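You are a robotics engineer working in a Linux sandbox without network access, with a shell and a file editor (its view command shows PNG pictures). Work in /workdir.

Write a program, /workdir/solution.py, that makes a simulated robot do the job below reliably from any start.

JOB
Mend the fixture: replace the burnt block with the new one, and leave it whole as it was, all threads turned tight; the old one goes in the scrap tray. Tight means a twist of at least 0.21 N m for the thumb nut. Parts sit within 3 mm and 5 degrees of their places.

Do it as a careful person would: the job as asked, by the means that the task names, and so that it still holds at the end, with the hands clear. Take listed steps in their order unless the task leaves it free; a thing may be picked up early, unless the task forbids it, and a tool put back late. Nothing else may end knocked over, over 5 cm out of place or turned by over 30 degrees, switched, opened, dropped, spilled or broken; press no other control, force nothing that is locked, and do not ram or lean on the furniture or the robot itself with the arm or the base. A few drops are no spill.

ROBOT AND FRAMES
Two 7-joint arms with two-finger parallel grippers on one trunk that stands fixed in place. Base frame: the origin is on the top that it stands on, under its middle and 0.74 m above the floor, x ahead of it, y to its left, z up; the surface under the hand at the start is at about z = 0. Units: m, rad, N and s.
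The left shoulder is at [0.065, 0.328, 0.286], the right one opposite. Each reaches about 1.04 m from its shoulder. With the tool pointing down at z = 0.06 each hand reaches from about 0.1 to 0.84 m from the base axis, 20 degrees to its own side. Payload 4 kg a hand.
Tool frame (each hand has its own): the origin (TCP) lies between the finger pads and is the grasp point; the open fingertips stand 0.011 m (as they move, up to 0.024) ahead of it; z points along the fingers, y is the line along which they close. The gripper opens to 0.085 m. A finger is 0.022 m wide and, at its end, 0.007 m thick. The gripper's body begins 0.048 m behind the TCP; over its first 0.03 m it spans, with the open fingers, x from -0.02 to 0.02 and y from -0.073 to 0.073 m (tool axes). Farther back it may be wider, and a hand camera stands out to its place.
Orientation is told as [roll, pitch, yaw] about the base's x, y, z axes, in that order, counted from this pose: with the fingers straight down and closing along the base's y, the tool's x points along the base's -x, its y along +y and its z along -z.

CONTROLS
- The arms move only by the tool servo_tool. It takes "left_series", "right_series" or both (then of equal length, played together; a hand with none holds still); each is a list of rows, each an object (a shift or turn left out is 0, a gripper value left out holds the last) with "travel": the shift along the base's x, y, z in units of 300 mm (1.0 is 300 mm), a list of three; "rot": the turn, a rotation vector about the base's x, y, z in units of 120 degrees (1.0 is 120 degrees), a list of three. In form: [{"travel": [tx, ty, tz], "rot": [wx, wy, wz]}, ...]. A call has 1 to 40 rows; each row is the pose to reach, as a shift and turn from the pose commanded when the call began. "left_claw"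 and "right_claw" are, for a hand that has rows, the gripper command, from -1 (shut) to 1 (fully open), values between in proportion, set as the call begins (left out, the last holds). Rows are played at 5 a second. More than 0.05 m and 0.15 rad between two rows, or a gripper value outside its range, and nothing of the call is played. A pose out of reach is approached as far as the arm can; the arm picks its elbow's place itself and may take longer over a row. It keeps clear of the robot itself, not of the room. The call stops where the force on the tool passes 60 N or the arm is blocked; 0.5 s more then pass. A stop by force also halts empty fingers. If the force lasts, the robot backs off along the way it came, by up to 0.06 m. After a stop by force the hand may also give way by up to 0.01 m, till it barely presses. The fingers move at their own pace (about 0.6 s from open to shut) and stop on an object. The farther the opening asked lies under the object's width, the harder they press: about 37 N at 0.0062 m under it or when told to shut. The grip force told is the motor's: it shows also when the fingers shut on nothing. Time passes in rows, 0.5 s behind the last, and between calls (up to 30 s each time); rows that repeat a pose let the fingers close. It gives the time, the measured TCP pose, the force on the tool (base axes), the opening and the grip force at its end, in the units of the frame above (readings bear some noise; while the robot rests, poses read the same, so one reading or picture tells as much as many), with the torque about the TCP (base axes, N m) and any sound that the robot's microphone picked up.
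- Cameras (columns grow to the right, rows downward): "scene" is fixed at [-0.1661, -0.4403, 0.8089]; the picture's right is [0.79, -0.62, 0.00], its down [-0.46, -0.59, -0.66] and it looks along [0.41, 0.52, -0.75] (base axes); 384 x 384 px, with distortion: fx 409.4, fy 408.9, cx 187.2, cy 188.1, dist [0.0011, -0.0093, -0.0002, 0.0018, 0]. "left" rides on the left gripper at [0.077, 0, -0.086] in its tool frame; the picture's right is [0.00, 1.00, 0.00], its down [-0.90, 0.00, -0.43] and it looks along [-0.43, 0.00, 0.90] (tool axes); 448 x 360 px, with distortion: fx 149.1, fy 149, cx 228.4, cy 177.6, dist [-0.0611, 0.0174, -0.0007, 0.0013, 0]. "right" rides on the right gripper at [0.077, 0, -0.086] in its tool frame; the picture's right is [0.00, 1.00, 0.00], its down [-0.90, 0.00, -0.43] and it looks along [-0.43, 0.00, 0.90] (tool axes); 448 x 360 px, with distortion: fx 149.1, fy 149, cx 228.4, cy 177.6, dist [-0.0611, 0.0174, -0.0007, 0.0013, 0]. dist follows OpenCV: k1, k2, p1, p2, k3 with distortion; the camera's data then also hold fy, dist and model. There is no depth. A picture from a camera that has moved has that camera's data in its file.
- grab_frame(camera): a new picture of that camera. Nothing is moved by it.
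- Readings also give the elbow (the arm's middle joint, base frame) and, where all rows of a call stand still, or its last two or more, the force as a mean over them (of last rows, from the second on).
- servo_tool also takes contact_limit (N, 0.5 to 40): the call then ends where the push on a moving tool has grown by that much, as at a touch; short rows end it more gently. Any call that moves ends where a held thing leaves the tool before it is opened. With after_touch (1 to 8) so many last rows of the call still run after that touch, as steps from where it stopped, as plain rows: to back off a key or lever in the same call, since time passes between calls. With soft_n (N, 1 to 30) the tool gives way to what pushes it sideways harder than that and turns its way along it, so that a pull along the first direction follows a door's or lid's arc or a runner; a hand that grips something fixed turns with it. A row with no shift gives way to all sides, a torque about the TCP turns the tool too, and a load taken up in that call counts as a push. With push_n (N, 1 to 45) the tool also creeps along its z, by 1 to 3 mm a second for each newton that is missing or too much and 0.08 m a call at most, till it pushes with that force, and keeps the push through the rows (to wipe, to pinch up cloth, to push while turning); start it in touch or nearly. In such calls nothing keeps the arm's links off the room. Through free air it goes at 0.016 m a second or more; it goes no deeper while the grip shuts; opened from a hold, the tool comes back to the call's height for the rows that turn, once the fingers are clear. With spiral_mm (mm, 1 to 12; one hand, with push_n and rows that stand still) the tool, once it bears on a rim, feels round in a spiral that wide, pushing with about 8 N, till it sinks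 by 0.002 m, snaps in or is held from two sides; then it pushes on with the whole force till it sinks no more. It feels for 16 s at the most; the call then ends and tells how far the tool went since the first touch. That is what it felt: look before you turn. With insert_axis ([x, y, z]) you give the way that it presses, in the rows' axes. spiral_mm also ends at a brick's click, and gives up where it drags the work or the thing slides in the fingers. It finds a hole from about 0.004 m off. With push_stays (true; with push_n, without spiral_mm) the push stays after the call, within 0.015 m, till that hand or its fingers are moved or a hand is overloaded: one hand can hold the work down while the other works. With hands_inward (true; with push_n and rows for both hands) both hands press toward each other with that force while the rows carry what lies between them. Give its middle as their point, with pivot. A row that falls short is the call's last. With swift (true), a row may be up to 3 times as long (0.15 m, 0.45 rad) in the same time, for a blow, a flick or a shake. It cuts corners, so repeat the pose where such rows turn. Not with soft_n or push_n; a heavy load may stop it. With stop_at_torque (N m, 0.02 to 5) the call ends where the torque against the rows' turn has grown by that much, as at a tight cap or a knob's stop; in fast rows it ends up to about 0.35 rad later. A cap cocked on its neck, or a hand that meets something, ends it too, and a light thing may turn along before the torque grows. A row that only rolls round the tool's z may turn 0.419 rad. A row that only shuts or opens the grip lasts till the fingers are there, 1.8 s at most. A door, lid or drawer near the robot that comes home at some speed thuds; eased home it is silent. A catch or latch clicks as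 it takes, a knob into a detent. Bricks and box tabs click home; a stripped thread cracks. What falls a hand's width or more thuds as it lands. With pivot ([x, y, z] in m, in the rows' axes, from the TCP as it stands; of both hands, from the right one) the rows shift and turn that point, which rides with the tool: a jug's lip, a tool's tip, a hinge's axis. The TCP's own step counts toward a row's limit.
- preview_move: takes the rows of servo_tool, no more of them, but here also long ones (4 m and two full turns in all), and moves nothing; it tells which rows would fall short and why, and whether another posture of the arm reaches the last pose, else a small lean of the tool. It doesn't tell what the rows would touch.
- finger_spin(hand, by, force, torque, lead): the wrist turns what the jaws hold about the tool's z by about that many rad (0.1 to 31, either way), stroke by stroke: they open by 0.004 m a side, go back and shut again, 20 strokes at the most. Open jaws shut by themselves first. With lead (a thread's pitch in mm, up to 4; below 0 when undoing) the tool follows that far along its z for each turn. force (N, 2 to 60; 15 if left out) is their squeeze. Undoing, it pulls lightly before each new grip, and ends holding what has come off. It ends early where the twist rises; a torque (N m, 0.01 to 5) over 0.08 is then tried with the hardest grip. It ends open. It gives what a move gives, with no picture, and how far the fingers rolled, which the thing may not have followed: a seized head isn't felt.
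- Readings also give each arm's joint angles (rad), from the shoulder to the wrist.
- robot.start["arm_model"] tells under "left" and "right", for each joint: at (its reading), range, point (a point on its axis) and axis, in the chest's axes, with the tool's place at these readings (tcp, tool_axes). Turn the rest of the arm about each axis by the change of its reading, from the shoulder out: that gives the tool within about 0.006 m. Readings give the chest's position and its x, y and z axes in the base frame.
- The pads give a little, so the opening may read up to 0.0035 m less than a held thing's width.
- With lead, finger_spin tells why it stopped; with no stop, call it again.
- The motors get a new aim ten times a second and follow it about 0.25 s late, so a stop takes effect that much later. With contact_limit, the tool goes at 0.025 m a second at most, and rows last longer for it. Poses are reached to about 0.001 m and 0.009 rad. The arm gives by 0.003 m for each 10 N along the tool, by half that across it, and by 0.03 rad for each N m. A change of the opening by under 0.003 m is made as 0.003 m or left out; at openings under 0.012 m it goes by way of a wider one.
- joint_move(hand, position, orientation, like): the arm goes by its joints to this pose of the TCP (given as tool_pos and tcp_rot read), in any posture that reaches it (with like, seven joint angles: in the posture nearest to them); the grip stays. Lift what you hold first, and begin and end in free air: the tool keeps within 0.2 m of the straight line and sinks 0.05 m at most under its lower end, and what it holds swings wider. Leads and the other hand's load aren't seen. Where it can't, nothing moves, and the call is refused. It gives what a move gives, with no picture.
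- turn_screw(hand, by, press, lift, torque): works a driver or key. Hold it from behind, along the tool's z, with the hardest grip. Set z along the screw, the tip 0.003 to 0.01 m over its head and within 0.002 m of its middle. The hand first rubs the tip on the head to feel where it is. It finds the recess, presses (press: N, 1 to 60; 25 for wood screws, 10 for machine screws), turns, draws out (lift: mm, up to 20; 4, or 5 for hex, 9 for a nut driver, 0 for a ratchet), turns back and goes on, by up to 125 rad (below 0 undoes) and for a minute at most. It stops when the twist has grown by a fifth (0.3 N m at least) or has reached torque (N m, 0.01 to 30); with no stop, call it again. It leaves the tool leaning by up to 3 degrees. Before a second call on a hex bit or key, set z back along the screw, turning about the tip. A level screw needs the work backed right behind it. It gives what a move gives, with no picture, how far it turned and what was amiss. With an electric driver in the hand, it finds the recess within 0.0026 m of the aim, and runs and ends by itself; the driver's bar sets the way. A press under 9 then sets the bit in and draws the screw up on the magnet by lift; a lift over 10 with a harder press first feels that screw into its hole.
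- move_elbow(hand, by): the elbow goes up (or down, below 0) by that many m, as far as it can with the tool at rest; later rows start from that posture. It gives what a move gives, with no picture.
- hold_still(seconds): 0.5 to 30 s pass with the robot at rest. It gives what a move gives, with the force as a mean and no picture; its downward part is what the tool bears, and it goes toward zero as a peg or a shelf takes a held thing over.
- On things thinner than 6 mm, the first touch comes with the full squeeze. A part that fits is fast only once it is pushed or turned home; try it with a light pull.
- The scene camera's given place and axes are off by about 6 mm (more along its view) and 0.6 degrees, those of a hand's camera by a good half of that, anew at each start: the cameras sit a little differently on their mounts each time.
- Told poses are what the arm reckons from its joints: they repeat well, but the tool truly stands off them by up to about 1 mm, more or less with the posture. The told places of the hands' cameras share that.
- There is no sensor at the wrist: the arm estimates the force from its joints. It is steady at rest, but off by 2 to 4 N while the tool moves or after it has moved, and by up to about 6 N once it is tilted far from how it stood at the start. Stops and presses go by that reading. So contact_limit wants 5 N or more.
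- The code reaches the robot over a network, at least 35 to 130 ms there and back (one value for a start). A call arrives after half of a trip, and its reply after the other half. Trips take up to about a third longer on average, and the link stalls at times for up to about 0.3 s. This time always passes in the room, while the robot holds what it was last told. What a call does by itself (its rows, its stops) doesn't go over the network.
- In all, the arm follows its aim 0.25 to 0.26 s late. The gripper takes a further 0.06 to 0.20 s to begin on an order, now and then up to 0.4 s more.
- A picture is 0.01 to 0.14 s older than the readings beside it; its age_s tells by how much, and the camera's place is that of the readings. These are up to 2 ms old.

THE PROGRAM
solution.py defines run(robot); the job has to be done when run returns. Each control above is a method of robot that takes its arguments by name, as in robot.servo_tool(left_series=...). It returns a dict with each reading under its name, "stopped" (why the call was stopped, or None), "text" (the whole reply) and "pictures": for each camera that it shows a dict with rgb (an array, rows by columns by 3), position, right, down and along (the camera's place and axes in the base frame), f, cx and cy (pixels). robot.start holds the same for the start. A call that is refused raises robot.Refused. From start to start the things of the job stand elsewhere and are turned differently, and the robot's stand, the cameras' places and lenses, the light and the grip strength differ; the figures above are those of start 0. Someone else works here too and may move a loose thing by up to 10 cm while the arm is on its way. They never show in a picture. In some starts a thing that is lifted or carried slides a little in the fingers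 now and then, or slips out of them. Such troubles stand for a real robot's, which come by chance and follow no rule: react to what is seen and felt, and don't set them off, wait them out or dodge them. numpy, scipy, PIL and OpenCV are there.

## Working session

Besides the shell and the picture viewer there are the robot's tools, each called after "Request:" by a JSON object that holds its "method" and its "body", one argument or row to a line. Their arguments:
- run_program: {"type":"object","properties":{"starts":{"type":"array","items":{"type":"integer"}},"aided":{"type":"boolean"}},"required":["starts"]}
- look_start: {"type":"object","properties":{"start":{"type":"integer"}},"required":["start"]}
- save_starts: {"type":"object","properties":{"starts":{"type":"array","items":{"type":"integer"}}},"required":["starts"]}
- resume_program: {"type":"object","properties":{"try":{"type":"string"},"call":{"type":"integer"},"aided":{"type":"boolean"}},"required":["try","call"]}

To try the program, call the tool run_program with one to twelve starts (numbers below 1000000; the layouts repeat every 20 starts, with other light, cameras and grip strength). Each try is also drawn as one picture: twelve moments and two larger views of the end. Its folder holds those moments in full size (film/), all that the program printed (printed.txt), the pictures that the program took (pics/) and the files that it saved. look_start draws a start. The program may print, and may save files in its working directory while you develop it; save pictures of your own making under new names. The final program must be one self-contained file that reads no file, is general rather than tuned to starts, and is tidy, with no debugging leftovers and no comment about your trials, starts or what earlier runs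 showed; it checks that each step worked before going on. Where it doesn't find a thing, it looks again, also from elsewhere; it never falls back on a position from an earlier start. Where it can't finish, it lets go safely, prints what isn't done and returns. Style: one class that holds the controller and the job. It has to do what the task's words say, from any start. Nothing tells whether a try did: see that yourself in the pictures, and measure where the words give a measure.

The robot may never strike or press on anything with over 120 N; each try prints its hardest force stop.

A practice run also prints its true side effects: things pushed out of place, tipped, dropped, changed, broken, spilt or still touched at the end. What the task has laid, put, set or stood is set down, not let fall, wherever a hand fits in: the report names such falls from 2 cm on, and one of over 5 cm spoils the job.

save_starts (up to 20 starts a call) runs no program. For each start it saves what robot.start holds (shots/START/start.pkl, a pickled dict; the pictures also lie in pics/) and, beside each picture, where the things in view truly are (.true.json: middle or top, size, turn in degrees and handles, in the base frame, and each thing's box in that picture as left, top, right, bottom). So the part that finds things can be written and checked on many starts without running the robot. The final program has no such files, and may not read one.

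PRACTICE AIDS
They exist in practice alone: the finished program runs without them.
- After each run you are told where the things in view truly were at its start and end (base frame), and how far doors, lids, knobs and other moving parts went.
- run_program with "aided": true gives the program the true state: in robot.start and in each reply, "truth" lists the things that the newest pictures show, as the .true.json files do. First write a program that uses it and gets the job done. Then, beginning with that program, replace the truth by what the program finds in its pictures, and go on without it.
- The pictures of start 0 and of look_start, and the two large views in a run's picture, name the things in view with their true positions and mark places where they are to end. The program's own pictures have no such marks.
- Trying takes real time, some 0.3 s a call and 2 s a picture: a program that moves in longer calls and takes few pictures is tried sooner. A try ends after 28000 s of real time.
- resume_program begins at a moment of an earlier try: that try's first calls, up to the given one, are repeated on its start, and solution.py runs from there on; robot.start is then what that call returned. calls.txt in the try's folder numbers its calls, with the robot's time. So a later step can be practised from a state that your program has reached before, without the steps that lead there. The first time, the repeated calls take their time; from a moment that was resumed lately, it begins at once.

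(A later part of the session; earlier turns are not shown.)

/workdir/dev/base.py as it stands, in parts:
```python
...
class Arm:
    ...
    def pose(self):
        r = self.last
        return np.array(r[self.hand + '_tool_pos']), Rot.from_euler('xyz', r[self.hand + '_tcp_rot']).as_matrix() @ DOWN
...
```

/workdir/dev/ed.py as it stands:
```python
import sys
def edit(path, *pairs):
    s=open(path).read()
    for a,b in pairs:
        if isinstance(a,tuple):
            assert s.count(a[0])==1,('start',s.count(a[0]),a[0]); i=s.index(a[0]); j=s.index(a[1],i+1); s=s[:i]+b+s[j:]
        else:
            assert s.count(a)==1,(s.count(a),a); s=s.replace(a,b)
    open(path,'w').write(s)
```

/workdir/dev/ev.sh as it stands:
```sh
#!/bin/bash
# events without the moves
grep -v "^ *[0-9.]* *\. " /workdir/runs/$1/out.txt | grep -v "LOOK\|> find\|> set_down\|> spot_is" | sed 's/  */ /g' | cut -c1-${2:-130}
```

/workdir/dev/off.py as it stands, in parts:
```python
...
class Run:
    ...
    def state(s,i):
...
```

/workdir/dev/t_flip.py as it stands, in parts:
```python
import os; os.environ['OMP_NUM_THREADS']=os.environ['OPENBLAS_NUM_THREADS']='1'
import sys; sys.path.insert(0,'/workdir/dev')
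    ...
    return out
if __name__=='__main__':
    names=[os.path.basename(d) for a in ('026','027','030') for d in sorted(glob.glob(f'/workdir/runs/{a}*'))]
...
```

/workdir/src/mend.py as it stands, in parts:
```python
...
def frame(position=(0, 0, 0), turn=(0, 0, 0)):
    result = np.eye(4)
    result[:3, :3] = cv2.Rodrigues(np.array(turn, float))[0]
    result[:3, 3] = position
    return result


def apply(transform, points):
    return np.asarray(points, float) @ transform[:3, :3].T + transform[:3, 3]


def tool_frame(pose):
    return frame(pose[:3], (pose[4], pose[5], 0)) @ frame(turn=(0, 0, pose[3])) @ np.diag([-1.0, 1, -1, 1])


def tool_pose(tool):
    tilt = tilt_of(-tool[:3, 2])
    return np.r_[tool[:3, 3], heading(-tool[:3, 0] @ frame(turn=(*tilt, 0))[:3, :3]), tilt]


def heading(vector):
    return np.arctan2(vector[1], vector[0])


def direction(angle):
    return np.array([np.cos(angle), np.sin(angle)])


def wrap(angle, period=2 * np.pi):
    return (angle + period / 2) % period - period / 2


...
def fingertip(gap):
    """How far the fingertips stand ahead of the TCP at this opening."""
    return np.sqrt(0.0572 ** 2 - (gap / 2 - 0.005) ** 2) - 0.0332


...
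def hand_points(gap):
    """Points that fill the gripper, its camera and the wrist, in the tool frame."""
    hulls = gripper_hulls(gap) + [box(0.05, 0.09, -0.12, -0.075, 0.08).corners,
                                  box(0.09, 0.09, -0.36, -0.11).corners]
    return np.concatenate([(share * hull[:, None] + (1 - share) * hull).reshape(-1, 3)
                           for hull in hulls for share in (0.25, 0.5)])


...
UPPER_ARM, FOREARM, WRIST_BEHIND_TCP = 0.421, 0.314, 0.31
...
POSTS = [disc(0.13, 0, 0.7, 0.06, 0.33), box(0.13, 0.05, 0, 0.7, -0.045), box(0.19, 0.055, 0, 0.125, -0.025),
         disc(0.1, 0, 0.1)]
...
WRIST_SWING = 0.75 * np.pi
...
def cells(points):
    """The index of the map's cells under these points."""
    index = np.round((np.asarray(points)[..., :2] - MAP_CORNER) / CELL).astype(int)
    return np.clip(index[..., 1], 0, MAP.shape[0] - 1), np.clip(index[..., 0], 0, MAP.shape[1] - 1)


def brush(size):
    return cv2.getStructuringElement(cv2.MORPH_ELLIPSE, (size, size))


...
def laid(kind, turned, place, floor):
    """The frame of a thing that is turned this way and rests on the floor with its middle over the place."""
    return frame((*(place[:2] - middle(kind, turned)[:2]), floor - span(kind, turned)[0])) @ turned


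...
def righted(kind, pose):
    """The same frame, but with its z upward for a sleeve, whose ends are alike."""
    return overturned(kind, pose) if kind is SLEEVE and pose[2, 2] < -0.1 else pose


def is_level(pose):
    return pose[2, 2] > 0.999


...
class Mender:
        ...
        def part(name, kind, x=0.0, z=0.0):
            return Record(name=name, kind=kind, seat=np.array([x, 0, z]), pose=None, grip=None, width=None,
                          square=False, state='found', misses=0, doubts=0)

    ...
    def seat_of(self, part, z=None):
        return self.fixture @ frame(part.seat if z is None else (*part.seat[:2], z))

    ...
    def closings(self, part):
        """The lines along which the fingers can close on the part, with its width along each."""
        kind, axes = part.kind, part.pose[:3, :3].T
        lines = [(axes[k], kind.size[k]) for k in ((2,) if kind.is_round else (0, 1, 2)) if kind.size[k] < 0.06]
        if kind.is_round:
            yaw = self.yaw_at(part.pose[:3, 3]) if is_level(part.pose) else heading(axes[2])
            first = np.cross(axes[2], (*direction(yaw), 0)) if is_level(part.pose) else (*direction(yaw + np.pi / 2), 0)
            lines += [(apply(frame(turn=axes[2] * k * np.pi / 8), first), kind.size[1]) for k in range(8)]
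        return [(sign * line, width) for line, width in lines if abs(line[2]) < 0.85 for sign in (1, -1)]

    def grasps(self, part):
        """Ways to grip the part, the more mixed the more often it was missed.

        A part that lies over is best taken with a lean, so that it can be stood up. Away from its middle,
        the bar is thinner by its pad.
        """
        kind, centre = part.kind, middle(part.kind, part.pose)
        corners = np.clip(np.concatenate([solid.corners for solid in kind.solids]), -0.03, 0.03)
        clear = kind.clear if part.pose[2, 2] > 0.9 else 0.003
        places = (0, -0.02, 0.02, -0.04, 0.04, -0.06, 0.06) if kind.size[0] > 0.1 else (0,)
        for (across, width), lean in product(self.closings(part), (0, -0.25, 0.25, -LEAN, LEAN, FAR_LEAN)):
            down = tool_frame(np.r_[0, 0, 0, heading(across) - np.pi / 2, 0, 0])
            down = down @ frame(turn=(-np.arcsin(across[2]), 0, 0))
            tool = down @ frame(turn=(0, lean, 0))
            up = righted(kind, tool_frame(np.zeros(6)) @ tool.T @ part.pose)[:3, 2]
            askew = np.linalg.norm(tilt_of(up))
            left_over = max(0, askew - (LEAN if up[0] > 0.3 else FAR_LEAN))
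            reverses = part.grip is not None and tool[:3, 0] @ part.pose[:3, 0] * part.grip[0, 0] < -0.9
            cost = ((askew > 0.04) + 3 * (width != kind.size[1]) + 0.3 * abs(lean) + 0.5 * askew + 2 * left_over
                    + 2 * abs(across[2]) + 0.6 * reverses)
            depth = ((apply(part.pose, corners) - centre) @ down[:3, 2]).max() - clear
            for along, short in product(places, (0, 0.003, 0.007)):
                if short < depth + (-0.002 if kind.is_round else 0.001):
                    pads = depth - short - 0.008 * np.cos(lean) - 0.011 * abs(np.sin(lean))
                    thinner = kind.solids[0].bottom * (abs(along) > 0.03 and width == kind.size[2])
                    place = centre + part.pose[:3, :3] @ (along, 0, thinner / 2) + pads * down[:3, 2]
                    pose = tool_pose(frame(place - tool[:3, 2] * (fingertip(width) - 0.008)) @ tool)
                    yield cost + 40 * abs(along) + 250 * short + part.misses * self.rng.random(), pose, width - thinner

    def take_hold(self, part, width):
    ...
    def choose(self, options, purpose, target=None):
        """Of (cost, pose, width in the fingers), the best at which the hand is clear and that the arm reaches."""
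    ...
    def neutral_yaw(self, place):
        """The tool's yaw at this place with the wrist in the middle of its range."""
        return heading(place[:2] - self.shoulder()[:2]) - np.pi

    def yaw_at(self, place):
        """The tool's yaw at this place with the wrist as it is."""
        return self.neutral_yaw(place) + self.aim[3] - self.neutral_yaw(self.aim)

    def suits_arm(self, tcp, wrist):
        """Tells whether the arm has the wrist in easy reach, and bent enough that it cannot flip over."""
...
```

Request:
{"method": "run_program", "body": {
  "starts": [170,171,172,173,174,175,176,177,178,179],
  "aided": true
}}

```text
start 170: the program ran to its end; ended at 1273 s after 715 calls; force stops 0; side effects: none; picture: runs/037_start170/film.png
truly, at the start (base frame, m): new block middle [0.08, 0.118, 0.013], turned 18.0 degrees; nest plate middle [0.205, 0.23, 0.033], turned -90.0 degrees; bridge bar middle [0.205, 0.23, 0.065], turned -90.0 degrees; white sleeve middle [0.205, 0.29, 0.051], turned -90.0 degrees; white sleeve middle [0.205, 0.17, 0.051], turned -90.0 degrees; thumb nut middle [0.205, 0.29, 0.083], turned -90.0 degrees; thumb nut middle [0.205, 0.17, 0.083], turned -90.0 degrees; burnt block middle [0.205, 0.23, 0.025], turned -90.0 degrees; scrap tray top [0.232, -0.053, 0.004], turned 173.0 degrees; fixture leaflet middle [0.489, 0.291, 0.133], turned -91.0 degrees; scrap tray middle [0.232, -0.053, 0.014], turned 173.0 degrees
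truly, at the end (base frame, m): new block middle [0.205, 0.23, 0.025], turned 90.0 degrees; nest plate middle [0.205, 0.231, 0.033], turned -90.0 degrees; bridge bar middle [0.205, 0.23, 0.065], turned -90.0 degrees; white sleeve middle [0.205, 0.291, 0.051], turned -145.0 degrees; white sleeve middle [0.205, 0.17, 0.051], turned -99.0 degrees; thumb nut middle [0.205, 0.29, 0.083], turned 93.0 degrees; thumb nut middle [0.205, 0.17, 0.083], turned 30.0 degrees; burnt block middle [0.233, -0.05, 0.017], turned -121.0 degrees; scrap tray top [0.232, -0.053, 0.004], turned 173.0 degrees; scrap tray middle [0.232, -0.053, 0.014], turned 173.0 degrees

start 171: the program ran to its end; ended at 1046 s after 574 calls; force stops 0; side effects: none; picture: runs/037_start171/film.png
truly, at the start (base frame, m): nest plate middle [0.155, 0.13, 0.033], turned -90.0 degrees; bridge bar middle [0.155, 0.13, 0.065], turned -90.0 degrees; white sleeve middle [0.155, 0.19, 0.051], turned -90.0 degrees; white sleeve middle [0.155, 0.07, 0.051], turned -90.0 degrees; thumb nut middle [0.155, 0.19, 0.083], turned -90.0 degrees; thumb nut middle [0.155, 0.07, 0.083], turned -90.0 degrees; burnt block middle [0.155, 0.13, 0.025], turned -90.0 degrees; scrap tray top [0.217, -0.137, 0.004], turned 116.0 degrees; fixture leaflet middle [0.455, 0.124, 0.133], turned -93.0 degrees; scrap tray middle [0.217, -0.137, 0.014], turned 116.0 degrees
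truly, at the end (base frame, m): new block middle [0.155, 0.13, 0.025], turned -90.0 degrees; nest plate middle [0.155, 0.131, 0.033], turned -90.0 degrees; bridge bar middle [0.155, 0.13, 0.065], turned -90.0 degrees; white sleeve middle [0.155, 0.191, 0.051], turned -99.0 degrees; white sleeve middle [0.155, 0.07, 0.051], turned -74.0 degrees; thumb nut middle [0.155, 0.19, 0.083], turned 142.0 degrees; thumb nut middle [0.155, 0.07, 0.083], turned 27.0 degrees; burnt block middle [0.218, -0.137, 0.017], turned -128.0 degrees; scrap tray top [0.217, -0.137, 0.004], turned 116.0 degrees; scrap tray middle [0.217, -0.137, 0.014], turned 116.0 degrees; fixture leaflet middle [0.455, 0.124, 0.133], turned -93.0 degrees

start 172: the program ran to its end; ended at 1195 s after 646 calls; force stops 0; side effects: none; picture: runs/037_start172/film.png
truly, at the start (base frame, m): new block middle [0.141, -0.022, 0.013], turned -131.0 degrees; nest plate middle [0.105, 0.13, 0.033], turned -90.0 degrees; bridge bar middle [0.105, 0.13, 0.065], turned -90.0 degrees; white sleeve middle [0.105, 0.19, 0.051], turned -90.0 degrees; white sleeve middle [0.105, 0.07, 0.051], turned -90.0 degrees; thumb nut middle [0.105, 0.19, 0.083], turned -90.0 degrees; thumb nut middle [0.105, 0.07, 0.083], turned -90.0 degrees; burnt block middle [0.105, 0.13, 0.025], turned -90.0 degrees; scrap tray top [0.045, -0.2, 0.004], turned -93.0 degrees; fixture leaflet middle [0.338, 0.143, 0.133], turned -86.0 degrees
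truly, at the end (base frame, m): new block middle [0.105, 0.13, 0.025], turned -90.0 degrees; nest plate middle [0.105, 0.131, 0.033], turned -90.0 degrees; bridge bar middle [0.105, 0.13, 0.065], turned -90.0 degrees; white sleeve middle [0.105, 0.191, 0.051], turned -91.0 degrees; white sleeve middle [0.106, 0.07, 0.051], turned -66.0 degrees; thumb nut middle [0.105, 0.19, 0.083], turned -96.0 degrees; thumb nut middle [0.105, 0.07, 0.083], turned 28.0 degrees; burnt block middle [0.046, -0.203, 0.017], turned -87.0 degrees; scrap tray top [0.045, -0.2, 0.004], turned -93.0 degrees; scrap tray middle [0.045, -0.2, 0.014], turned -93.0 degrees

start 173: the program ran to its end; ended at 742 s after 475 calls; force stops 0; side effects: none; picture: runs/037_start173/film.png
truly, at the start (base frame, m): new block middle [0.201, 0.025, 0.013], turned 158.0 degrees; nest plate middle [0.155, 0.18, 0.033], turned -90.0 degrees; bridge bar middle [0.155, 0.18, 0.065], turned -90.0 degrees; white sleeve middle [0.155, 0.24, 0.051], turned -90.0 degrees; white sleeve middle [0.155, 0.12, 0.051], turned -90.0 degrees; thumb nut middle [0.155, 0.24, 0.083], turned -90.0 degrees; thumb nut middle [0.155, 0.12, 0.083], turned -90.0 degrees; scrap tray top [0.095, -0.15, 0.004], turned -93.0 degrees; fixture leaflet middle [0.438, 0.185, 0.133], turned -86.0 degrees
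truly, at the end (base frame, m): new block middle [0.155, 0.18, 0.025], turned 90.0 degrees; nest plate middle [0.155, 0.18, 0.033], turned -90.0 degrees; bridge bar middle [0.291, -0.15, 0.011], turned 180.0 degrees; white sleeve middle [0.197, 0.153, 0.027], turned -89.0 degrees; white sleeve middle [0.155, 0.12, 0.051], turned -71.0 degrees; thumb nut middle [0.181, -0.04, 0.008], turned 151.0 degrees; thumb nut middle [0.24, -0.079, 0.008], turned 102.0 degrees; burnt block middle [0.093, -0.147, 0.017], turned -69.0 degrees; scrap tray top [0.095, -0.15, 0.004], turned -93.0 degrees; fixture leaflet middle [0.438, 0.185, 0.133], turned -86.0 degrees; scrap tray middle [0.095, -0.15, 0.014], turned -93.0 degrees
Stopped: the sleeve could not be brought to its place. Not done: fit a sleeve; fit a bridge bar; fit a thumb nut; fit a thumb nut; check the finished job

start 174: the program ran to its end; ended at 1089 s after 573 calls; force stops 0; side effects: none; picture: runs/037_start174/film.png
truly, at the start (base frame, m): new block middle [0.175, -0.083, 0.013], turned -111.0 degrees; nest plate middle [0.205, 0.13, 0.033], turned -90.0 degrees; bridge bar middle [0.205, 0.13, 0.065], turned -90.0 degrees; white sleeve middle [0.205, 0.19, 0.051], turned -90.0 degrees; white sleeve middle [0.205, 0.07, 0.051], turned -90.0 degrees; thumb nut middle [0.205, 0.19, 0.083], turned -90.0 degrees; thumb nut middle [0.205, 0.07, 0.083], turned -90.0 degrees; burnt block middle [0.205, 0.13, 0.025], turned -90.0 degrees; scrap tray top [0.145, -0.2, 0.004], turned -93.0 degrees; fixture leaflet middle [0.444, 0.226, 0.133], turned -88.0 degrees; scrap tray middle [0.145, -0.2, 0.014], turned -93.0 degrees
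truly, at the end (base frame, m): new block middle [0.205, 0.13, 0.025], turned -90.0 degrees; nest plate middle [0.205, 0.131, 0.033], turned -90.0 degrees; bridge bar middle [0.205, 0.129, 0.065], turned -90.0 degrees; white sleeve middle [0.205, 0.191, 0.051], turned -77.0 degrees; white sleeve middle [0.205, 0.07, 0.051], turned -88.0 degrees; thumb nut middle [0.205, 0.19, 0.083], turned 0.0 degrees; thumb nut middle [0.205, 0.07, 0.083], turned -3.0 degrees; burnt block middle [0.147, -0.2, 0.017], turned -118.0 degrees; scrap tray top [0.145, -0.2, 0.004], turned -93.0 degrees; scrap tray middle [0.145, -0.2, 0.014], turned -93.0 degrees

start 175: the program ran to its end; ended at 940 s after 497 calls; force stops 0; side effects: none; picture: runs/037_start175/film.png
truly, at the start (base frame, m): new block middle [0.305, 0.113, 0.013], turned 67.0 degrees; nest plate middle [0.205, 0.08, 0.033], turned -90.0 degrees; bridge bar middle [0.205, 0.08, 0.065], turned -90.0 degrees; white sleeve middle [0.205, 0.14, 0.051], turned -90.0 degrees; white sleeve middle [0.205, 0.02, 0.051], turned -90.0 degrees; thumb nut middle [0.205, 0.14, 0.083], turned -90.0 degrees; thumb nut middle [0.205, 0.02, 0.083], turned -90.0 degrees; burnt block middle [0.205, 0.08, 0.025], turned -90.0 degrees; scrap tray top [0.243, -0.159, 0.004], turned -26.0 degrees; fixture leaflet middle [0.474, 0.168, 0.133], turned -82.0 degrees; scrap tray middle [0.243, -0.159, 0.014], turned -26.0 degrees
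truly, at the end (base frame, m): new block middle [0.205, 0.08, 0.025], turned 90.0 degrees; nest plate middle [0.205, 0.079, 0.033], turned -90.0 degrees; bridge bar middle [0.205, 0.081, 0.065], turned -90.0 degrees; white sleeve middle [0.206, 0.14, 0.051], turned -85.0 degrees; white sleeve middle [0.205, 0.02, 0.051], turned -104.0 degrees; thumb nut middle [0.205, 0.14, 0.083], turned 79.0 degrees; thumb nut middle [0.205, 0.02, 0.083], turned 96.0 degrees; burnt block middle [0.244, -0.157, 0.017], turned -136.0 degrees; scrap tray top [0.243, -0.159, 0.004], turned -26.0 degrees; scrap tray middle [0.243, -0.159, 0.014], turned -26.0 degrees

start 176: the program ran to its end; ended at 994 s after 533 calls; force stops 0; side effects: none; picture: runs/037_start176/film.png
truly, at the start (base frame, m): new block middle [0.268, -0.123, 0.013], turned -134.0 degrees; nest plate middle [0.205, 0.13, 0.033], turned -90.0 degrees; bridge bar middle [0.205, 0.13, 0.065], turned -90.0 degrees; white sleeve middle [0.205, 0.07, 0.051], turned -90.0 degrees; thumb nut middle [0.205, 0.19, 0.083], turned -90.0 degrees; thumb nut middle [0.205, 0.07, 0.083], turned -90.0 degrees; scrap tray top [0.145, -0.2, 0.004], turned -93.0 degrees; fixture leaflet middle [0.47, 0.225, 0.133], turned -78.0 degrees; scrap tray middle [0.145, -0.2, 0.014], turned -93.0 degrees
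truly, at the end (base frame, m): new block middle [0.205, 0.13, 0.025], turned -90.0 degrees; nest plate middle [0.204, 0.131, 0.033], turned -90.0 degrees; bridge bar middle [0.205, 0.13, 0.065], turned -90.0 degrees; white sleeve middle [0.205, 0.07, 0.051], turned -84.0 degrees; thumb nut middle [0.205, 0.19, 0.083], turned 115.0 degrees; thumb nut middle [0.205, 0.07, 0.083], turned 16.0 degrees; burnt block middle [0.145, -0.204, 0.017], turned -118.0 degrees; scrap tray top [0.145, -0.2, 0.004], turned -93.0 degrees; scrap tray middle [0.145, -0.2, 0.014], turned -93.0 degrees

start 177: the program ran to its end; ended at 1050 s after 572 calls; force stops 0; side effects: none; picture: runs/037_start177/film.png
truly, at the start (base frame, m): new block middle [0.282, -0.093, 0.013], turned 81.0 degrees; nest plate middle [0.195, -0.23, 0.033], turned 90.0 degrees; bridge bar middle [0.195, -0.23, 0.065], turned 90.0 degrees; white sleeve middle [0.195, -0.29, 0.051], turned 90.0 degrees; white sleeve middle [0.195, -0.17, 0.051], turned 90.0 degrees; thumb nut middle [0.195, -0.29, 0.083], turned 90.0 degrees; thumb nut middle [0.195, -0.17, 0.083], turned 90.0 degrees; scrap tray top [0.255, 0.1, 0.004], turned 87.0 degrees; scrap tray middle [0.255, 0.1, 0.014], turned 87.0 degrees
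truly, at the end (base frame, m): nest plate middle [0.195, -0.23, 0.033], turned 90.0 degrees; bridge bar middle [0.195, -0.23, 0.065], turned 90.0 degrees; white sleeve middle [0.195, -0.29, 0.051], turned 98.0 degrees; white sleeve middle [0.195, -0.17, 0.051], turned 91.0 degrees; thumb nut middle [0.195, -0.29, 0.083], turned 162.0 degrees; thumb nut middle [0.195, -0.17, 0.083], turned -175.0 degrees; burnt block middle [0.256, 0.099, 0.017], turned 121.0 degrees; scrap tray top [0.255, 0.1, 0.004], turned 87.0 degrees; scrap tray middle [0.255, 0.1, 0.014], turned 87.0 degrees

start 178: the program ran to its end; ended at 1056 s after 589 calls; force stops 0; side effects: none; picture: runs/037_start178/film.png
truly, at the start (base frame, m): new block middle [0.239, 0.074, 0.013], turned -136.0 degrees; nest plate middle [0.205, 0.23, 0.033], turned -90.0 degrees; bridge bar middle [0.205, 0.23, 0.065], turned -90.0 degrees; white sleeve middle [0.205, 0.29, 0.051], turned -90.0 degrees; white sleeve middle [0.205, 0.17, 0.051], turned -90.0 degrees; thumb nut middle [0.205, 0.29, 0.083], turned -90.0 degrees; thumb nut middle [0.205, 0.17, 0.083], turned -90.0 degrees; scrap tray top [0.145, -0.1, 0.004], turned -93.0 degrees; fixture leaflet middle [0.441, 0.221, 0.133], turned -86.0 degrees; scrap tray middle [0.145, -0.1, 0.014], turned -93.0 degrees
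truly, at the end (base frame, m): new block middle [0.205, 0.23, 0.025], turned -90.0 degrees; nest plate middle [0.205, 0.23, 0.033], turned -90.0 degrees; bridge bar middle [0.205, 0.23, 0.065], turned -90.0 degrees; white sleeve middle [0.205, 0.291, 0.051], turned -84.0 degrees; white sleeve middle [0.205, 0.171, 0.051], turned -100.0 degrees; thumb nut middle [0.205, 0.29, 0.083], turned 25.0 degrees; thumb nut middle [0.205, 0.17, 0.083], turned 119.0 degrees; burnt block middle [0.146, -0.079, 0.017], turned -108.0 degrees; scrap tray top [0.145, -0.1, 0.004], turned -93.0 degrees; scrap tray middle [0.145, -0.1, 0.014], turned -93.0 degrees

start 179: the program ran to its end; ended at 995 s after 517 calls; force stops 0; side effects: none; picture: runs/037_start179/film.png
truly, at the start (base frame, m): new block middle [0.125, 0.227, 0.013], turned -84.0 degrees; nest plate middle [0.205, 0.13, 0.033], turned -90.0 degrees; bridge bar middle [0.205, 0.13, 0.065], turned -90.0 degrees; white sleeve middle [0.205, 0.19, 0.051], turned -90.0 degrees; white sleeve middle [0.205, 0.07, 0.051], turned -90.0 degrees; thumb nut middle [0.205, 0.19, 0.083], turned -90.0 degrees; thumb nut middle [0.205, 0.07, 0.083], turned -90.0 degrees; burnt block middle [0.205, 0.13, 0.025], turned -90.0 degrees; scrap tray top [0.207, -0.156, 0.004], turned 125.0 degrees; fixture leaflet middle [0.461, 0.255, 0.133], turned -77.0 degrees; scrap tray middle [0.207, -0.156, 0.014], turned 125.0 degrees
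truly, at the end (base frame, m): new block middle [0.205, 0.13, 0.025], turned 90.0 degrees; nest plate middle [0.206, 0.13, 0.033], turned -90.0 degrees; bridge bar middle [0.206, 0.13, 0.065], turned -90.0 degrees; white sleeve middle [0.205, 0.071, 0.051], turned -85.0 degrees; thumb nut middle [0.205, 0.19, 0.083], turned 32.0 degrees; thumb nut middle [0.205, 0.07, 0.083], turned 101.0 degrees; burnt block middle [0.206, -0.155, 0.017], turned -119.0 degrees; scrap tray top [0.207, -0.156, 0.004], turned 125.0 degrees; scrap tray middle [0.207, -0.156, 0.014], turned 125.0 degrees
```

```bash
cd /workdir && cp dev/mend_035.py solution.py; python dev/sum.py 037 | grep -v FIXTURE | cut -c1-700; dev/ev.sh 037_start173 150 | awk '$1>575' | head -50
```

```text
== 037_start170  | 1272.8  END real 1990
   mounts block:0 plate:0 sleeve:2 sleeve:0 sleeve:0 bar:0 nut:0 nut:0 | spins 4.992T 0.349T 5.463T 0.96T | picks 22 overviews 5
   odd: 422.4 pick; 612.0 heard: thud']; 624.4 sleeve 0.64 [-43.0 83.6 -42.5] yaw 0.0 tilt 83/0; 624.4 examine; 635.4 sleeve 0.54 [-36.9 34.4 -31.4] yaw -0.0 tilt 85/0; 635.4 examine; 650.6 sleeve 0.81 [-0.4 -0.2 1.1] yaw -0.0 tilt 90/90; 695.3 sleeve 0.79 [-0.5 -0.0 1.1] yaw 0.0 tilt 90/90; 713.0 grasp; 713.0 pick; 723.2 sleeve 0.87 [-0.4 -0.2 0.7] yaw 0.0 tilt 86/90; 738.2 grasp; 738.2 pick; 749.0 grasp; 749.0 pick; 758.9 sleeve 0.81 [-0.3 -0.1 0.8] yaw 0.0 tilt 87/90; 777.1 grasp; 777.1 pick; 787.1 sleeve 0.81 [-1.0 0.2 1.1] yaw -0.0 tilt 90/90; 1062.2 thumb nut 0.78 [-0.6 -0.6 -0.4] yaw -0.0 tilt 0/0; 1262.0 thumb nut 0.82 [-0.3 -0.0 0.6] yaw 0.0 tilt 0/0
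== 037_start171  | 1045.7  END real 1619
   mounts block:0 plate:0 sleeve:0 sleeve:0 bar:0 nut:0 nut:0 | spins 4.974T 0.384T 5.411T 0.035T | picks 15 overviews 3
== 037_start172  | 1195.2  END real 1793
   mounts block:0 plate:0 sleeve:1 sleeve:0 bar:1 nut:0 nut:0 | spins 5.969T 0.803T 8.378T 0.541T | picks 15 overviews 3
   odd: 725.9 grasp; 725.9 pick; 736.0 bridge bar 0.81 [0.0 -0.9 0.1] yaw -0.2 tilt 0/0
== 037_start173 Stopped: the sleeve could not be brought to its place. Not done: fit a sleeve; fit a bridge bar; fit a thumb n | 742.2  END real 1182
   mounts block:0 plate:0 sleeve:0 sleeve:0 | spins  | picks 24 overviews 3
   odd: 625.3 heard: thud']; 633.7 sleeve 0.89 [0.1 0.3 0.0] yaw 0.0 tilt 0/0; 633.7 grasp; 633.7 pick; 641.8 sleeve 0.89 [-0.1 0.2 0.0] yaw 0.0 tilt 0/0; 641.8 grasp; 641.8 pick; 650.6 sleeve 0.89 [0.1 0.1 0.0] yaw 0.0 tilt 0/0; 650.6 grasp; 650.6 pick; 659.5 sleeve 0.88 [-0.3 0.3 0.0] yaw 0.0 tilt 0/0; 659.5 grasp; 659.5 pick; 668.5 sleeve 0.87 [0.1 0.1 0.0] yaw 0.0 tilt 0/0; 668.5 grasp; 668.5 pick; 677.2 sleeve 0.90 [-0.1 0.2 0.0] yaw -0.0 tilt 0/0; 677.2 grasp; 677.2 pick; 686.0 sleeve 0.88 [-0.0 0.3 0.0] yaw 0.0 tilt 0/0; 686.0 grasp; 686.0 pick; 694.8 sleeve 0.89 [-0.3 0.2 0.0] yaw 0.0 tilt 0/0; 694.8 grasp; 694.8 pick; 703.3 sleeve 0.88 [0.1 0.1 -0.0] yaw 0.0 tilt 0/0; 703.3 grasp; 7
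== 037_start174  | 1088.7  END real 1704
   mounts block:0 plate:0 plate:0 sleeve:0 sleeve:1 bar:0 nut:0 nut:0 | spins 5.411T 0.017T 5.428T 0.017T | picks 17 overviews 4
   odd: 77.2 examine; 90.3 examine; 388.7 pick; 568.1 bed; 594.7 pick; 603.5 nest plate 0.86 [-0.4 -0.6 0.2] yaw 0.3 tilt 0/0
== 037_start175  | 939.7  END real 1431
   mounts block:0 plate:1 sleeve:0 sleeve:0 bar:0 nut:0 nut:0 | spins 4.974T 0.628T 5.62T 0.192T | picks 14 overviews 3
== 037_start176  | 994.5  END real 1582
   mounts block:0 plate:0 sleeve:1 sleeve:0 bar:0 nut:0 nut:0 | spins 5.009T 0.541T 4.992T 0.384T | picks 16 overviews 3
   odd: 451.2 grasp; 451.2 pick; 459.8 new block 0.64 [0.3 -0.5 -0.5] yaw 0.3 tilt 0/0
== 037_start177  | 1050.2  END real 1652
   mounts block:0 plate:0 sleeve:0 sleeve:0 bar:0 nut:0 nut:0 | spins 5.672T 0.035T 4.992T 0.541T | picks 15 overviews 4
   odd: 620.4 pick; 632.3 bridge bar 0.57 [-39.5 5.2 -0.2] yaw -0.0 tilt 10/0; 632.3 examine; 645.1 bridge bar 0.28 [45.4 -153.1 26.9] yaw -71.2 tilt 87/0; 645.1 examine; 662.2 bridge bar 0.76 [0.1 0.9 0.0] yaw 0.3 tilt 0/0
== 037_start178  | 1055.8  END real 1656
   mounts block:0 plate:0 sleeve:2 sleeve:0 bar:1 bar:1 nut:0 nut:0 | spins 4.974T 0.349T 5.917T 0.192T | picks 16 overviews 3
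   odd: 635.8 bed; 659.9 pick; 668.4 bridge bar 0.79 [-0.3 0.3 0.1] yaw 0.1 tilt 0/0
== 037_start179  | 994.9  END real 1572
   mounts block:0 plate:0 sleeve:0 sleeve:2 bar:0 nut:0 nut:0 | spins 4.992T 0.663T 5.637T 0.367T | picks 15 overviews 3
 576.2 fit sleeve 0.87 at [230.5 -29.5 0.0] moved [0.2 0.0 0.0] E [0.5 -0.5 0.0] yaw 0.0 tilt 0/0
 576.2 > pick sleeve
 576.2 > grasp sleeve
 581.8 fit sleeve 0.93 at [230.5 -29.1 0.0] moved [0.1 0.4 0.0] E [0.5 -0.1 0.0] yaw 0.0 tilt 0/0
 592.5 > mount sleeve
 595.2 > sits_true sleeve
 595.2 fit sleeve 0.92 at [155.2 119.8 111.4] moved [0.1 -0.1 0.1] E [0.1 -0.1 -0.6] yaw -0.0 tilt 0/0
 597.8 > sink sleeve
 599.4 > sink sleeve
 601.2 > bed 
 606.3 fit sleeve 0.93 at [155.8 120.4 36.0] moved [0.7 0.6 0.0] E [0.8 0.4 0.0] yaw -0.0 tilt 0/0
 606.3 fit sleeve 0.94 at [155.7 120.5 36.0] moved [0.6 0.6 0.0] E [0.7 0.5 0.0] yaw -0.0 tilt 0/0
 606.3 > put_on sleeve
 608.3 fit sleeve 0.85 at [240.6 60.1 0.0] moved [0.2 0.1 -0.0] E [-0.4 0.1 0.0] yaw 0.0 tilt 0/0
 608.3 > pick sleeve
 608.3 > grasp sleeve
 613.4 fit sleeve 0.95 at [240.6 60.4 0.0] moved [-0.0 0.3 0.0] E [-0.4 0.4 0.0] yaw 0.0 tilt 0/0
 623.4 > mount sleeve
 625.3 fit sleeve 0.00 at [188.0 202.2 12.0] moved [-8.6 1.7 0.0] E [-9.0 49.2 0.0] yaw -0.0 tilt 0/0
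 625.3 > search sleeve
 625.3 > examine sleeve
 633.7 DETECT sleeve 0.89 place [197.5 152.5 20.0] at [197.1 153.3 27.0] up [-0.00 -0.00 1.00] E [0.1 0.3 0.0] yaw 0.0 tilt 0/0
 633.7 > pick sleeve
 633.7 > grasp sleeve
 633.7 < grasp FALSE
 633.7 < pick FALSE
 633.7 fit sleeve 0.92 at [196.6 153.5 12.0] moved [-0.5 0.2 0.0] E [-0.4 0.5 0.0] yaw 0.0 tilt 0/0
 633.7 > examine sleeve
 641.8 DETECT sleeve 0.89 place [196.6 153.5 27.0] at [196.9 153.2 27.0] up [-0.00 -0.00 1.00] E [-0.1 0.2 0.0] yaw 0.0 tilt 0/0
 641.8 > pick sleeve
 641.8 > grasp sleeve
 641.8 < grasp FALSE
 641.8 < pick FALSE
 641.8 > make_room sleeve
 641.8 fit sleeve 0.89 at [197.4 152.9 12.0] moved [0.5 -0.2 0.0] E [0.4 -0.1 0.0] yaw 0.0 tilt 0/0
 641.8 > examine sleeve
 650.6 DETECT sleeve 0.89 place [197.4 152.9 27.0] at [197.1 153.1 27.0] up [-0.00 -0.00 1.00] E [0.1 0.1 0.0] yaw 0.0 tilt 0/0
 650.6 > pick sleeve
 650.6 > grasp sleeve
 650.6 < grasp FALSE
 650.6 < pick FALSE
 650.6 fit sleeve 0.92 at [196.5 153.6 12.0] moved [-0.6 0.5 0.0] E [-0.5 0.6 0.0] yaw 0.0 tilt 0/0
 650.6 > examine sleeve
 659.5 DETECT sleeve 0.88 place [196.5 153.6 27.0] at [196.7 153.3 27.0] up [0.00 -0.00 1.00] E [-0.3 0.3 0.0] yaw 0.0 tilt 0/0
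 659.5 > pick sleeve
 659.5 > grasp sleeve
 659.5 < grasp FALSE
 659.5 < pick FALSE
 659.5 fit sleeve 0.84 at [197.5 153.2 12.0] moved [0.7 -0.1 0.0] E [0.5 0.2 0.0] yaw 0.0 tilt 0/0
 659.5 > examine sleeve
```

View /workdir/runs/037_start173/film.png

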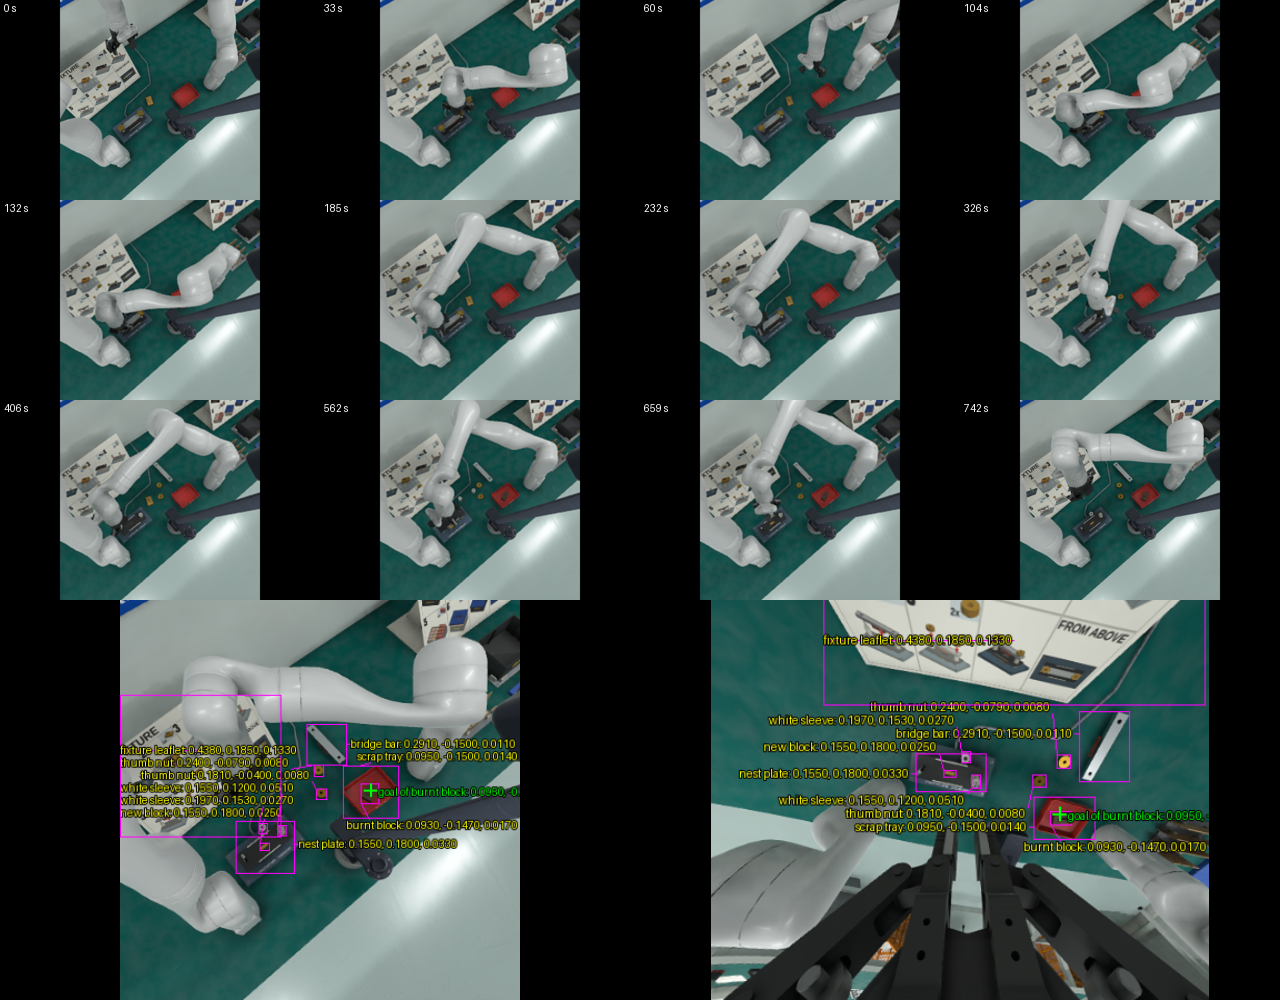

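```bash
cd /workdir && cat > /tmp/t.py <<'EOF'
import sys; sys.path.insert(0,'/workdir/dev')
from off import *
from collections import Counter
R=Run('037_start173'); i=len(R.L)-1
m,v,l=R.state(i); p=m.parts[l['doing'][1]]; print(l['doing'], p.pose[:3,3], m.fixture[:3,3], heading(m.fixture[:,0]))
heights=m.heights([p]); round_studs = np.maximum(heights, cv2.dilate(heights * (np.abs(heights - 0.065) < 0.03), brush(27)))
def why(cost,pose,width):
    wrist, lean = apply(tool_frame(pose), (0, 0, -WRIST_BEHIND_TCP)), np.hypot(*pose[4:])
    twist = wrap(pose[3] - m.neutral_yaw(pose))
    pts=apply(tool_frame(pose), hand_points(width + 0.014)); H=round_studs if lean>0.3 else heights
    bad=pts[:,2]<=H[cells(pts)]
    return round(lean,2), round(np.degrees(wrap(pose[3],np.pi))), abs(twist) < WRIST_SWING + 0.1 - 0.9 * lean, m.suits_arm(pose[:3],wrist), int(bad.sum()), sorted(set(np.round(H[cells(pts)][bad]*1000).astype(int).tolist())), round(pose[2]*1000)
rows=sorted((why(*o) for o in m.grasps(p)), key=lambda r:r[4])
for r in rows[:14]: print(r)
print(len(rows))
EOF
python /tmp/t.py
```

```text
('examine', 3) [0.2  0.15 0.01] [0.16 0.18 0.  ] 1.5711732198623438
(np.float64(0.25), -9, np.True_, np.True_, 10, [36], 51)
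(np.float64(0.25), -9, np.True_, np.True_, 10, [36], 51)
(np.float64(0.25), -9, np.True_, np.True_, 11, [36], 51)
(np.float64(0.25), -9, np.True_, np.True_, 11, [36], 51)
(np.float64(0.25), -9, np.True_, np.True_, 13, [36], 44)
(np.float64(0.25), -9, np.True_, np.True_, 13, [36], 47)
(np.float64(0.25), -9, np.True_, np.True_, 13, [36], 44)
(np.float64(0.25), -9, np.True_, np.True_, 13, [36], 47)
(np.float64(0.25), 13, np.True_, np.True_, 14, [38], 51)
(np.float64(0.25), 13, np.True_, np.True_, 14, [38], 51)
(np.float64(0.25), -9, np.True_, np.True_, 14, [36], 47)
(np.float64(0.25), -9, np.True_, np.True_, 14, [36], 47)
(np.float64(0.25), 13, np.True_, np.True_, 17, [38], 51)
(np.float64(0.25), 13, np.True_, np.True_, 17, [38], 51)
288
```

```bash
cd /workdir && cat > dev/t_room.py <<'EOF'
import os; os.environ['OMP_NUM_THREADS']=os.environ['OPENBLAS_NUM_THREADS']='1'
import sys; sys.path.insert(0,'/workdir/dev')
from off import *
from multiprocessing import Pool
cv2.setNumThreads(1)
RUNS=[Run(f'037_start{s}') for s in (170,171,172,173,175,177)]
BASES=[R.state(max(i for i,l in enumerate(R.L) if l['doing'] and l['doing'][1]==7))[0] for R in RUNS]
def one(seed):
    rng=np.random.default_rng(seed); m=BASES[seed%len(BASES)]; m.can_reach=lambda pose: True; m.held=None; m.rng=np.random.default_rng(0)
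    order=[m.new,*m.stack[1:]]; k=(seed//len(BASES))%7; part=order[k]; kind=part.kind
    for j,p in enumerate(order): p.pose=m.seat_of(p) if j<k else None; p.grip=None
    H=m.heights([part])
    while True:
        rest=kind.rests[rng.integers(len(kind.rests))]; turned=frame(turn=(0,0,rng.uniform(0,7)))@frame(turn=rest)
        place=apply(m.fixture,(rng.uniform(-.13,.13),rng.uniform(-.09,.09),0)); pose=laid(kind,turned,place,0)
        c=np.concatenate([s.corners for s in kind.solids[:1]]); pts=apply(pose,np.concatenate([(a*c[:,None]+(1-a)*c).reshape(-1,3) for a in (.1,.2,.3,.4,.5)]))
        floor=H[cells(pts)].max()
        if floor<0.04 and H[cells(place)]>floor-0.003: break
    part.pose=righted(kind,laid(kind,turned,place,floor)); part.misses=1
    m.aim=np.r_[place[:2],0.145,m.neutral_yaw(place)+rng.uniform(-2,2),0,0]
    t=time.time()
    try: m.choose(m.grasps(part),'x',part); ok=True
    except RuntimeError: ok=False
    return k,ok,np.round(apply(np.linalg.inv(m.fixture),place)[:2]*1000).astype(int).tolist(),round(float(floor)*1000),kind.rests.index(rest),seed,time.time()-t
if __name__=='__main__':
    out=Pool(2).map(one,range(int(sys.argv[1])),8)
    for k,name in enumerate('block plate sleeve0 sleeve1 bar nut0 nut1'.split()):
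        o=[x for x in out if x[0]==k]; bad=[x for x in o if not x[1]]
        print(name,len(bad),'of',len(o),' '.join(f'{x[2][0]},{x[2][1]}z{x[3]}r{x[4]}#{x[5]}' for x in bad[:int(sys.argv[2])]))
    print('time',np.mean([x[6] for x in out]),max(x[6] for x in out))
EOF
time python dev/t_room.py 840 8
```

```text
block 6 of 120 73,53z12r2#45 -117,87z0r3#213 -123,40z0r3#299 -53,39z12r2#341 121,5z0r2#423 -94,13z12r2#632
plate 4 of 120 42,87z0r1#344 71,-45z12r0#386 -11,54z12r0#514 -4,90z0r1#637
sleeve0 11 of 120 116,20z0r1#13 16,79z0r1#138 54,-50z12r1#140 -94,9z12r1#351 44,79z0r1#390 39,-52z12r1#394 -24,76z0r1#437 82,69z0r0#600
sleeve1 17 of 120 -98,4z12r1#20 1,42z12r0#107 -118,33z0r1#187 13,-41z12r1#232 117,-27z0r0#272 42,68z0r0#273 33,-42z12r0#356 -21,82z0r0#359
bar 8 of 120 27,-75z0r2#28 12,67z0r0#152 76,29z36r2#279 -16,40z12r1#363 -26,36z12r1#447 62,33z12r1#572 85,48z12r1#654 71,46z12r1#822
nut0 17 of 120 123,84z0r0#32 -37,46z12r1#33 65,77z0r0#75 119,81z0r0#116 126,-28z0r2#158 -85,53z12r1#161 119,1z0r1#201 -128,38z0r2#287
nut1 29 of 120 87,4z12r1#38 -120,17z0r2#80 -122,50z0r2#121 121,6z0r0#164 70,80z0r1#165 -95,-7z12r2#205 129,-32z0r1#206 -91,18z12r1#208
time 0.03019591115769886 0.053951263427734375
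real	0m13.808s
user	0m26.738s
sys	0m0.084s
```

```bash
cd /workdir && cat > /tmp/e.py <<'EOF'
import sys; sys.path.insert(0,'/workdir/dev')
from ed import edit
edit('/workdir/src/mend.py',
("""            yaw = self.yaw_at(part.pose[:3, 3]) if is_level(part.pose) else heading(axes[2])
            first = np.cross(axes[2], (*direction(yaw), 0)) if is_level(part.pose) else (*direction(yaw + np.pi / 2), 0)
""","""            first = (np.cross(axes[2], self.fixture[:3, 0]) if is_level(part.pose) else
                     (*direction(heading(axes[2]) + np.pi / 2), 0))
"""),
("""        places = (0, -0.02, 0.02, -0.04, 0.04, -0.06, 0.06) if kind.size[0] > 0.1 else (0,)
""","""        is_long = kind.size[0] > 0.1
        places = (0, -0.02, 0.02, -0.04, 0.04, -0.06, 0.06) if is_long else (0, -0.007, 0.007)
"""),
("""                    place = centre + part.pose[:3, :3] @ (along, 0, thinner / 2) + pads * down[:3, 2]
                    pose = tool_pose(frame(place - tool[:3, 2] * (fingertip(width) - 0.008)) @ tool)
                    yield cost + 40 * abs(along) + 250 * short + part.misses * self.rng.random(), pose, width - thinner
""","""                    place = (centre + along * (part.pose if is_long else tool)[:3, 0]
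                             + thinner / 2 * part.pose[:3, 2] + pads * down[:3, 2])
                    pose = tool_pose(frame(place - tool[:3, 2] * (fingertip(width) - 0.008)) @ tool)
                    off_middle = abs(along) * (40 if is_long else 500)
                    yield cost + off_middle + 250 * short + part.misses * self.rng.random(), pose, width - thinner
"""))
EOF
python /tmp/e.py; python dev/t_room.py 840 6
```

```text
block 5 of 120 73,53z12r2#45 -123,40z0r3#299 -53,39z12r2#341 121,5z0r2#423 -94,13z12r2#632
plate 4 of 120 42,87z0r1#344 71,-45z12r0#386 -11,54z12r0#514 -4,90z0r1#637
sleeve0 6 of 120 116,20z0r1#13 16,79z0r1#138 -24,76z0r1#437 82,69z0r0#600 -48,-70z0r1#685 126,55z0r0#727
sleeve1 8 of 120 -98,4z12r1#20 -118,33z0r1#187 117,-27z0r0#272 42,68z0r0#273 11,81z0r1#438 110,21z0r0#439
bar 8 of 120 27,-75z0r2#28 12,67z0r0#152 76,29z36r2#279 -16,40z12r1#363 -26,36z12r1#447 62,33z12r1#572
nut0 11 of 120 123,84z0r0#32 -37,46z12r1#33 65,77z0r0#75 119,81z0r0#116 126,-28z0r2#158 -85,53z12r1#161
nut1 15 of 120 87,4z12r1#38 -120,17z0r2#80 -122,50z0r2#121 121,6z0r0#164 70,80z0r1#165 -91,18z12r1#208
time 0.05465365194139026 0.10464048385620117
```

```bash
cd /workdir && python - <<'EOF'
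import sys; sys.path.insert(0,'/workdir/dev')
from ed import edit
edit('/workdir/dev/t_room.py',
("    return k,ok,np.round(", """    why=''
    if not ok:
        def feasible():
            try: m.choose(m.grasps(part),'x',part); return True
            except RuntimeError: return False
        for p in order:
            if p is not part: p.pose=None
        why='dig' if feasible() else ''
        if not why:
            keep=list(mend.POSTS); mend.POSTS[:]=[]; why='post' if feasible() else ''; mend.POSTS[:]=keep
        if not why:
            m.suits_arm=lambda *a: True; why='arm' if feasible() else 'stud'; del m.suits_arm
    return k,ok,np.round("""),
("seed,time.time()-t", "f'{seed}{why}',time.time()-t,why,np.round(place[:2]*1000).astype(int).tolist()"),
("    print('time'", "    from collections import Counter; print(Counter(x[7] for x in out)); print([x[8] for x in out if x[7]=='post'])\n    print('time'"))
EOF
python dev/t_room.py 840 15
```

```text
block 5 of 120 73,53z12r2#45post -123,40z0r3#299post -53,39z12r2#341post 121,5z0r2#423post -94,13z12r2#632post
plate 4 of 120 42,87z0r1#344post 71,-45z12r0#386dig -11,54z12r0#514dig -4,90z0r1#637stud
sleeve0 6 of 120 116,20z0r1#13post 16,79z0r1#138post -24,76z0r1#437post 82,69z0r0#600post -48,-70z0r1#685dig 126,55z0r0#727post
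sleeve1 8 of 120 -98,4z12r1#20post -118,33z0r1#187post 117,-27z0r0#272post 42,68z0r0#273dig 11,81z0r1#438post 110,21z0r0#439post 124,48z0r1#565post 128,5z0r1#692post
bar 8 of 120 27,-75z0r2#28stud 12,67z0r0#152stud 76,29z36r2#279post -16,40z12r1#363dig -26,36z12r1#447dig 62,33z12r1#572dig 85,48z12r1#654post 71,46z12r1#822post
nut0 11 of 120 123,84z0r0#32post -37,46z12r1#33dig 65,77z0r0#75post 119,81z0r0#116post 126,-28z0r2#158dig -85,53z12r1#161post 119,1z0r1#201dig -128,38z0r2#287post -53,71z0r2#494post 108,77z0r2#787post 31,51z12r1#791dig
nut1 15 of 120 87,4z12r1#38post -120,17z0r2#80post -122,50z0r2#121dig 121,6z0r0#164post 70,80z0r1#165post -91,18z12r1#208dig -85,-26z12r1#292dig -61,82z0r2#374dig 120,64z0r1#414post 126,-1z0r0#416post 32,87z0r1#459dig 114,59z0r0#500post 66,50z12r1#627post 42,70z0r1#792post -94,-11z12r1#793dig
Counter({'': 783, 'post': 37, 'dig': 17, 'stud': 3})
[[134, 246], [101, 32], [22, 254], [102, 217], [102, 252], [78, 245], [88, 10], [25, 250], [126, 245], [142, -314], [100, 251], [75, 250], [122, 12], [133, 248], [126, 256], [157, -358], [155, -352], [156, -283], [19, 173], [141, 350], [107, 257], [150, 301], [118, -253], [123, 240], [134, 240], [34, 78], [47, 245], [107, 254], [136, 312], [105, 245], [92, 36], [156, 315], [101, 259], [100, 256], [78, 238], [135, 271], [159, 300]]
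time 0.06135494084585281 0.2465040683746338
```

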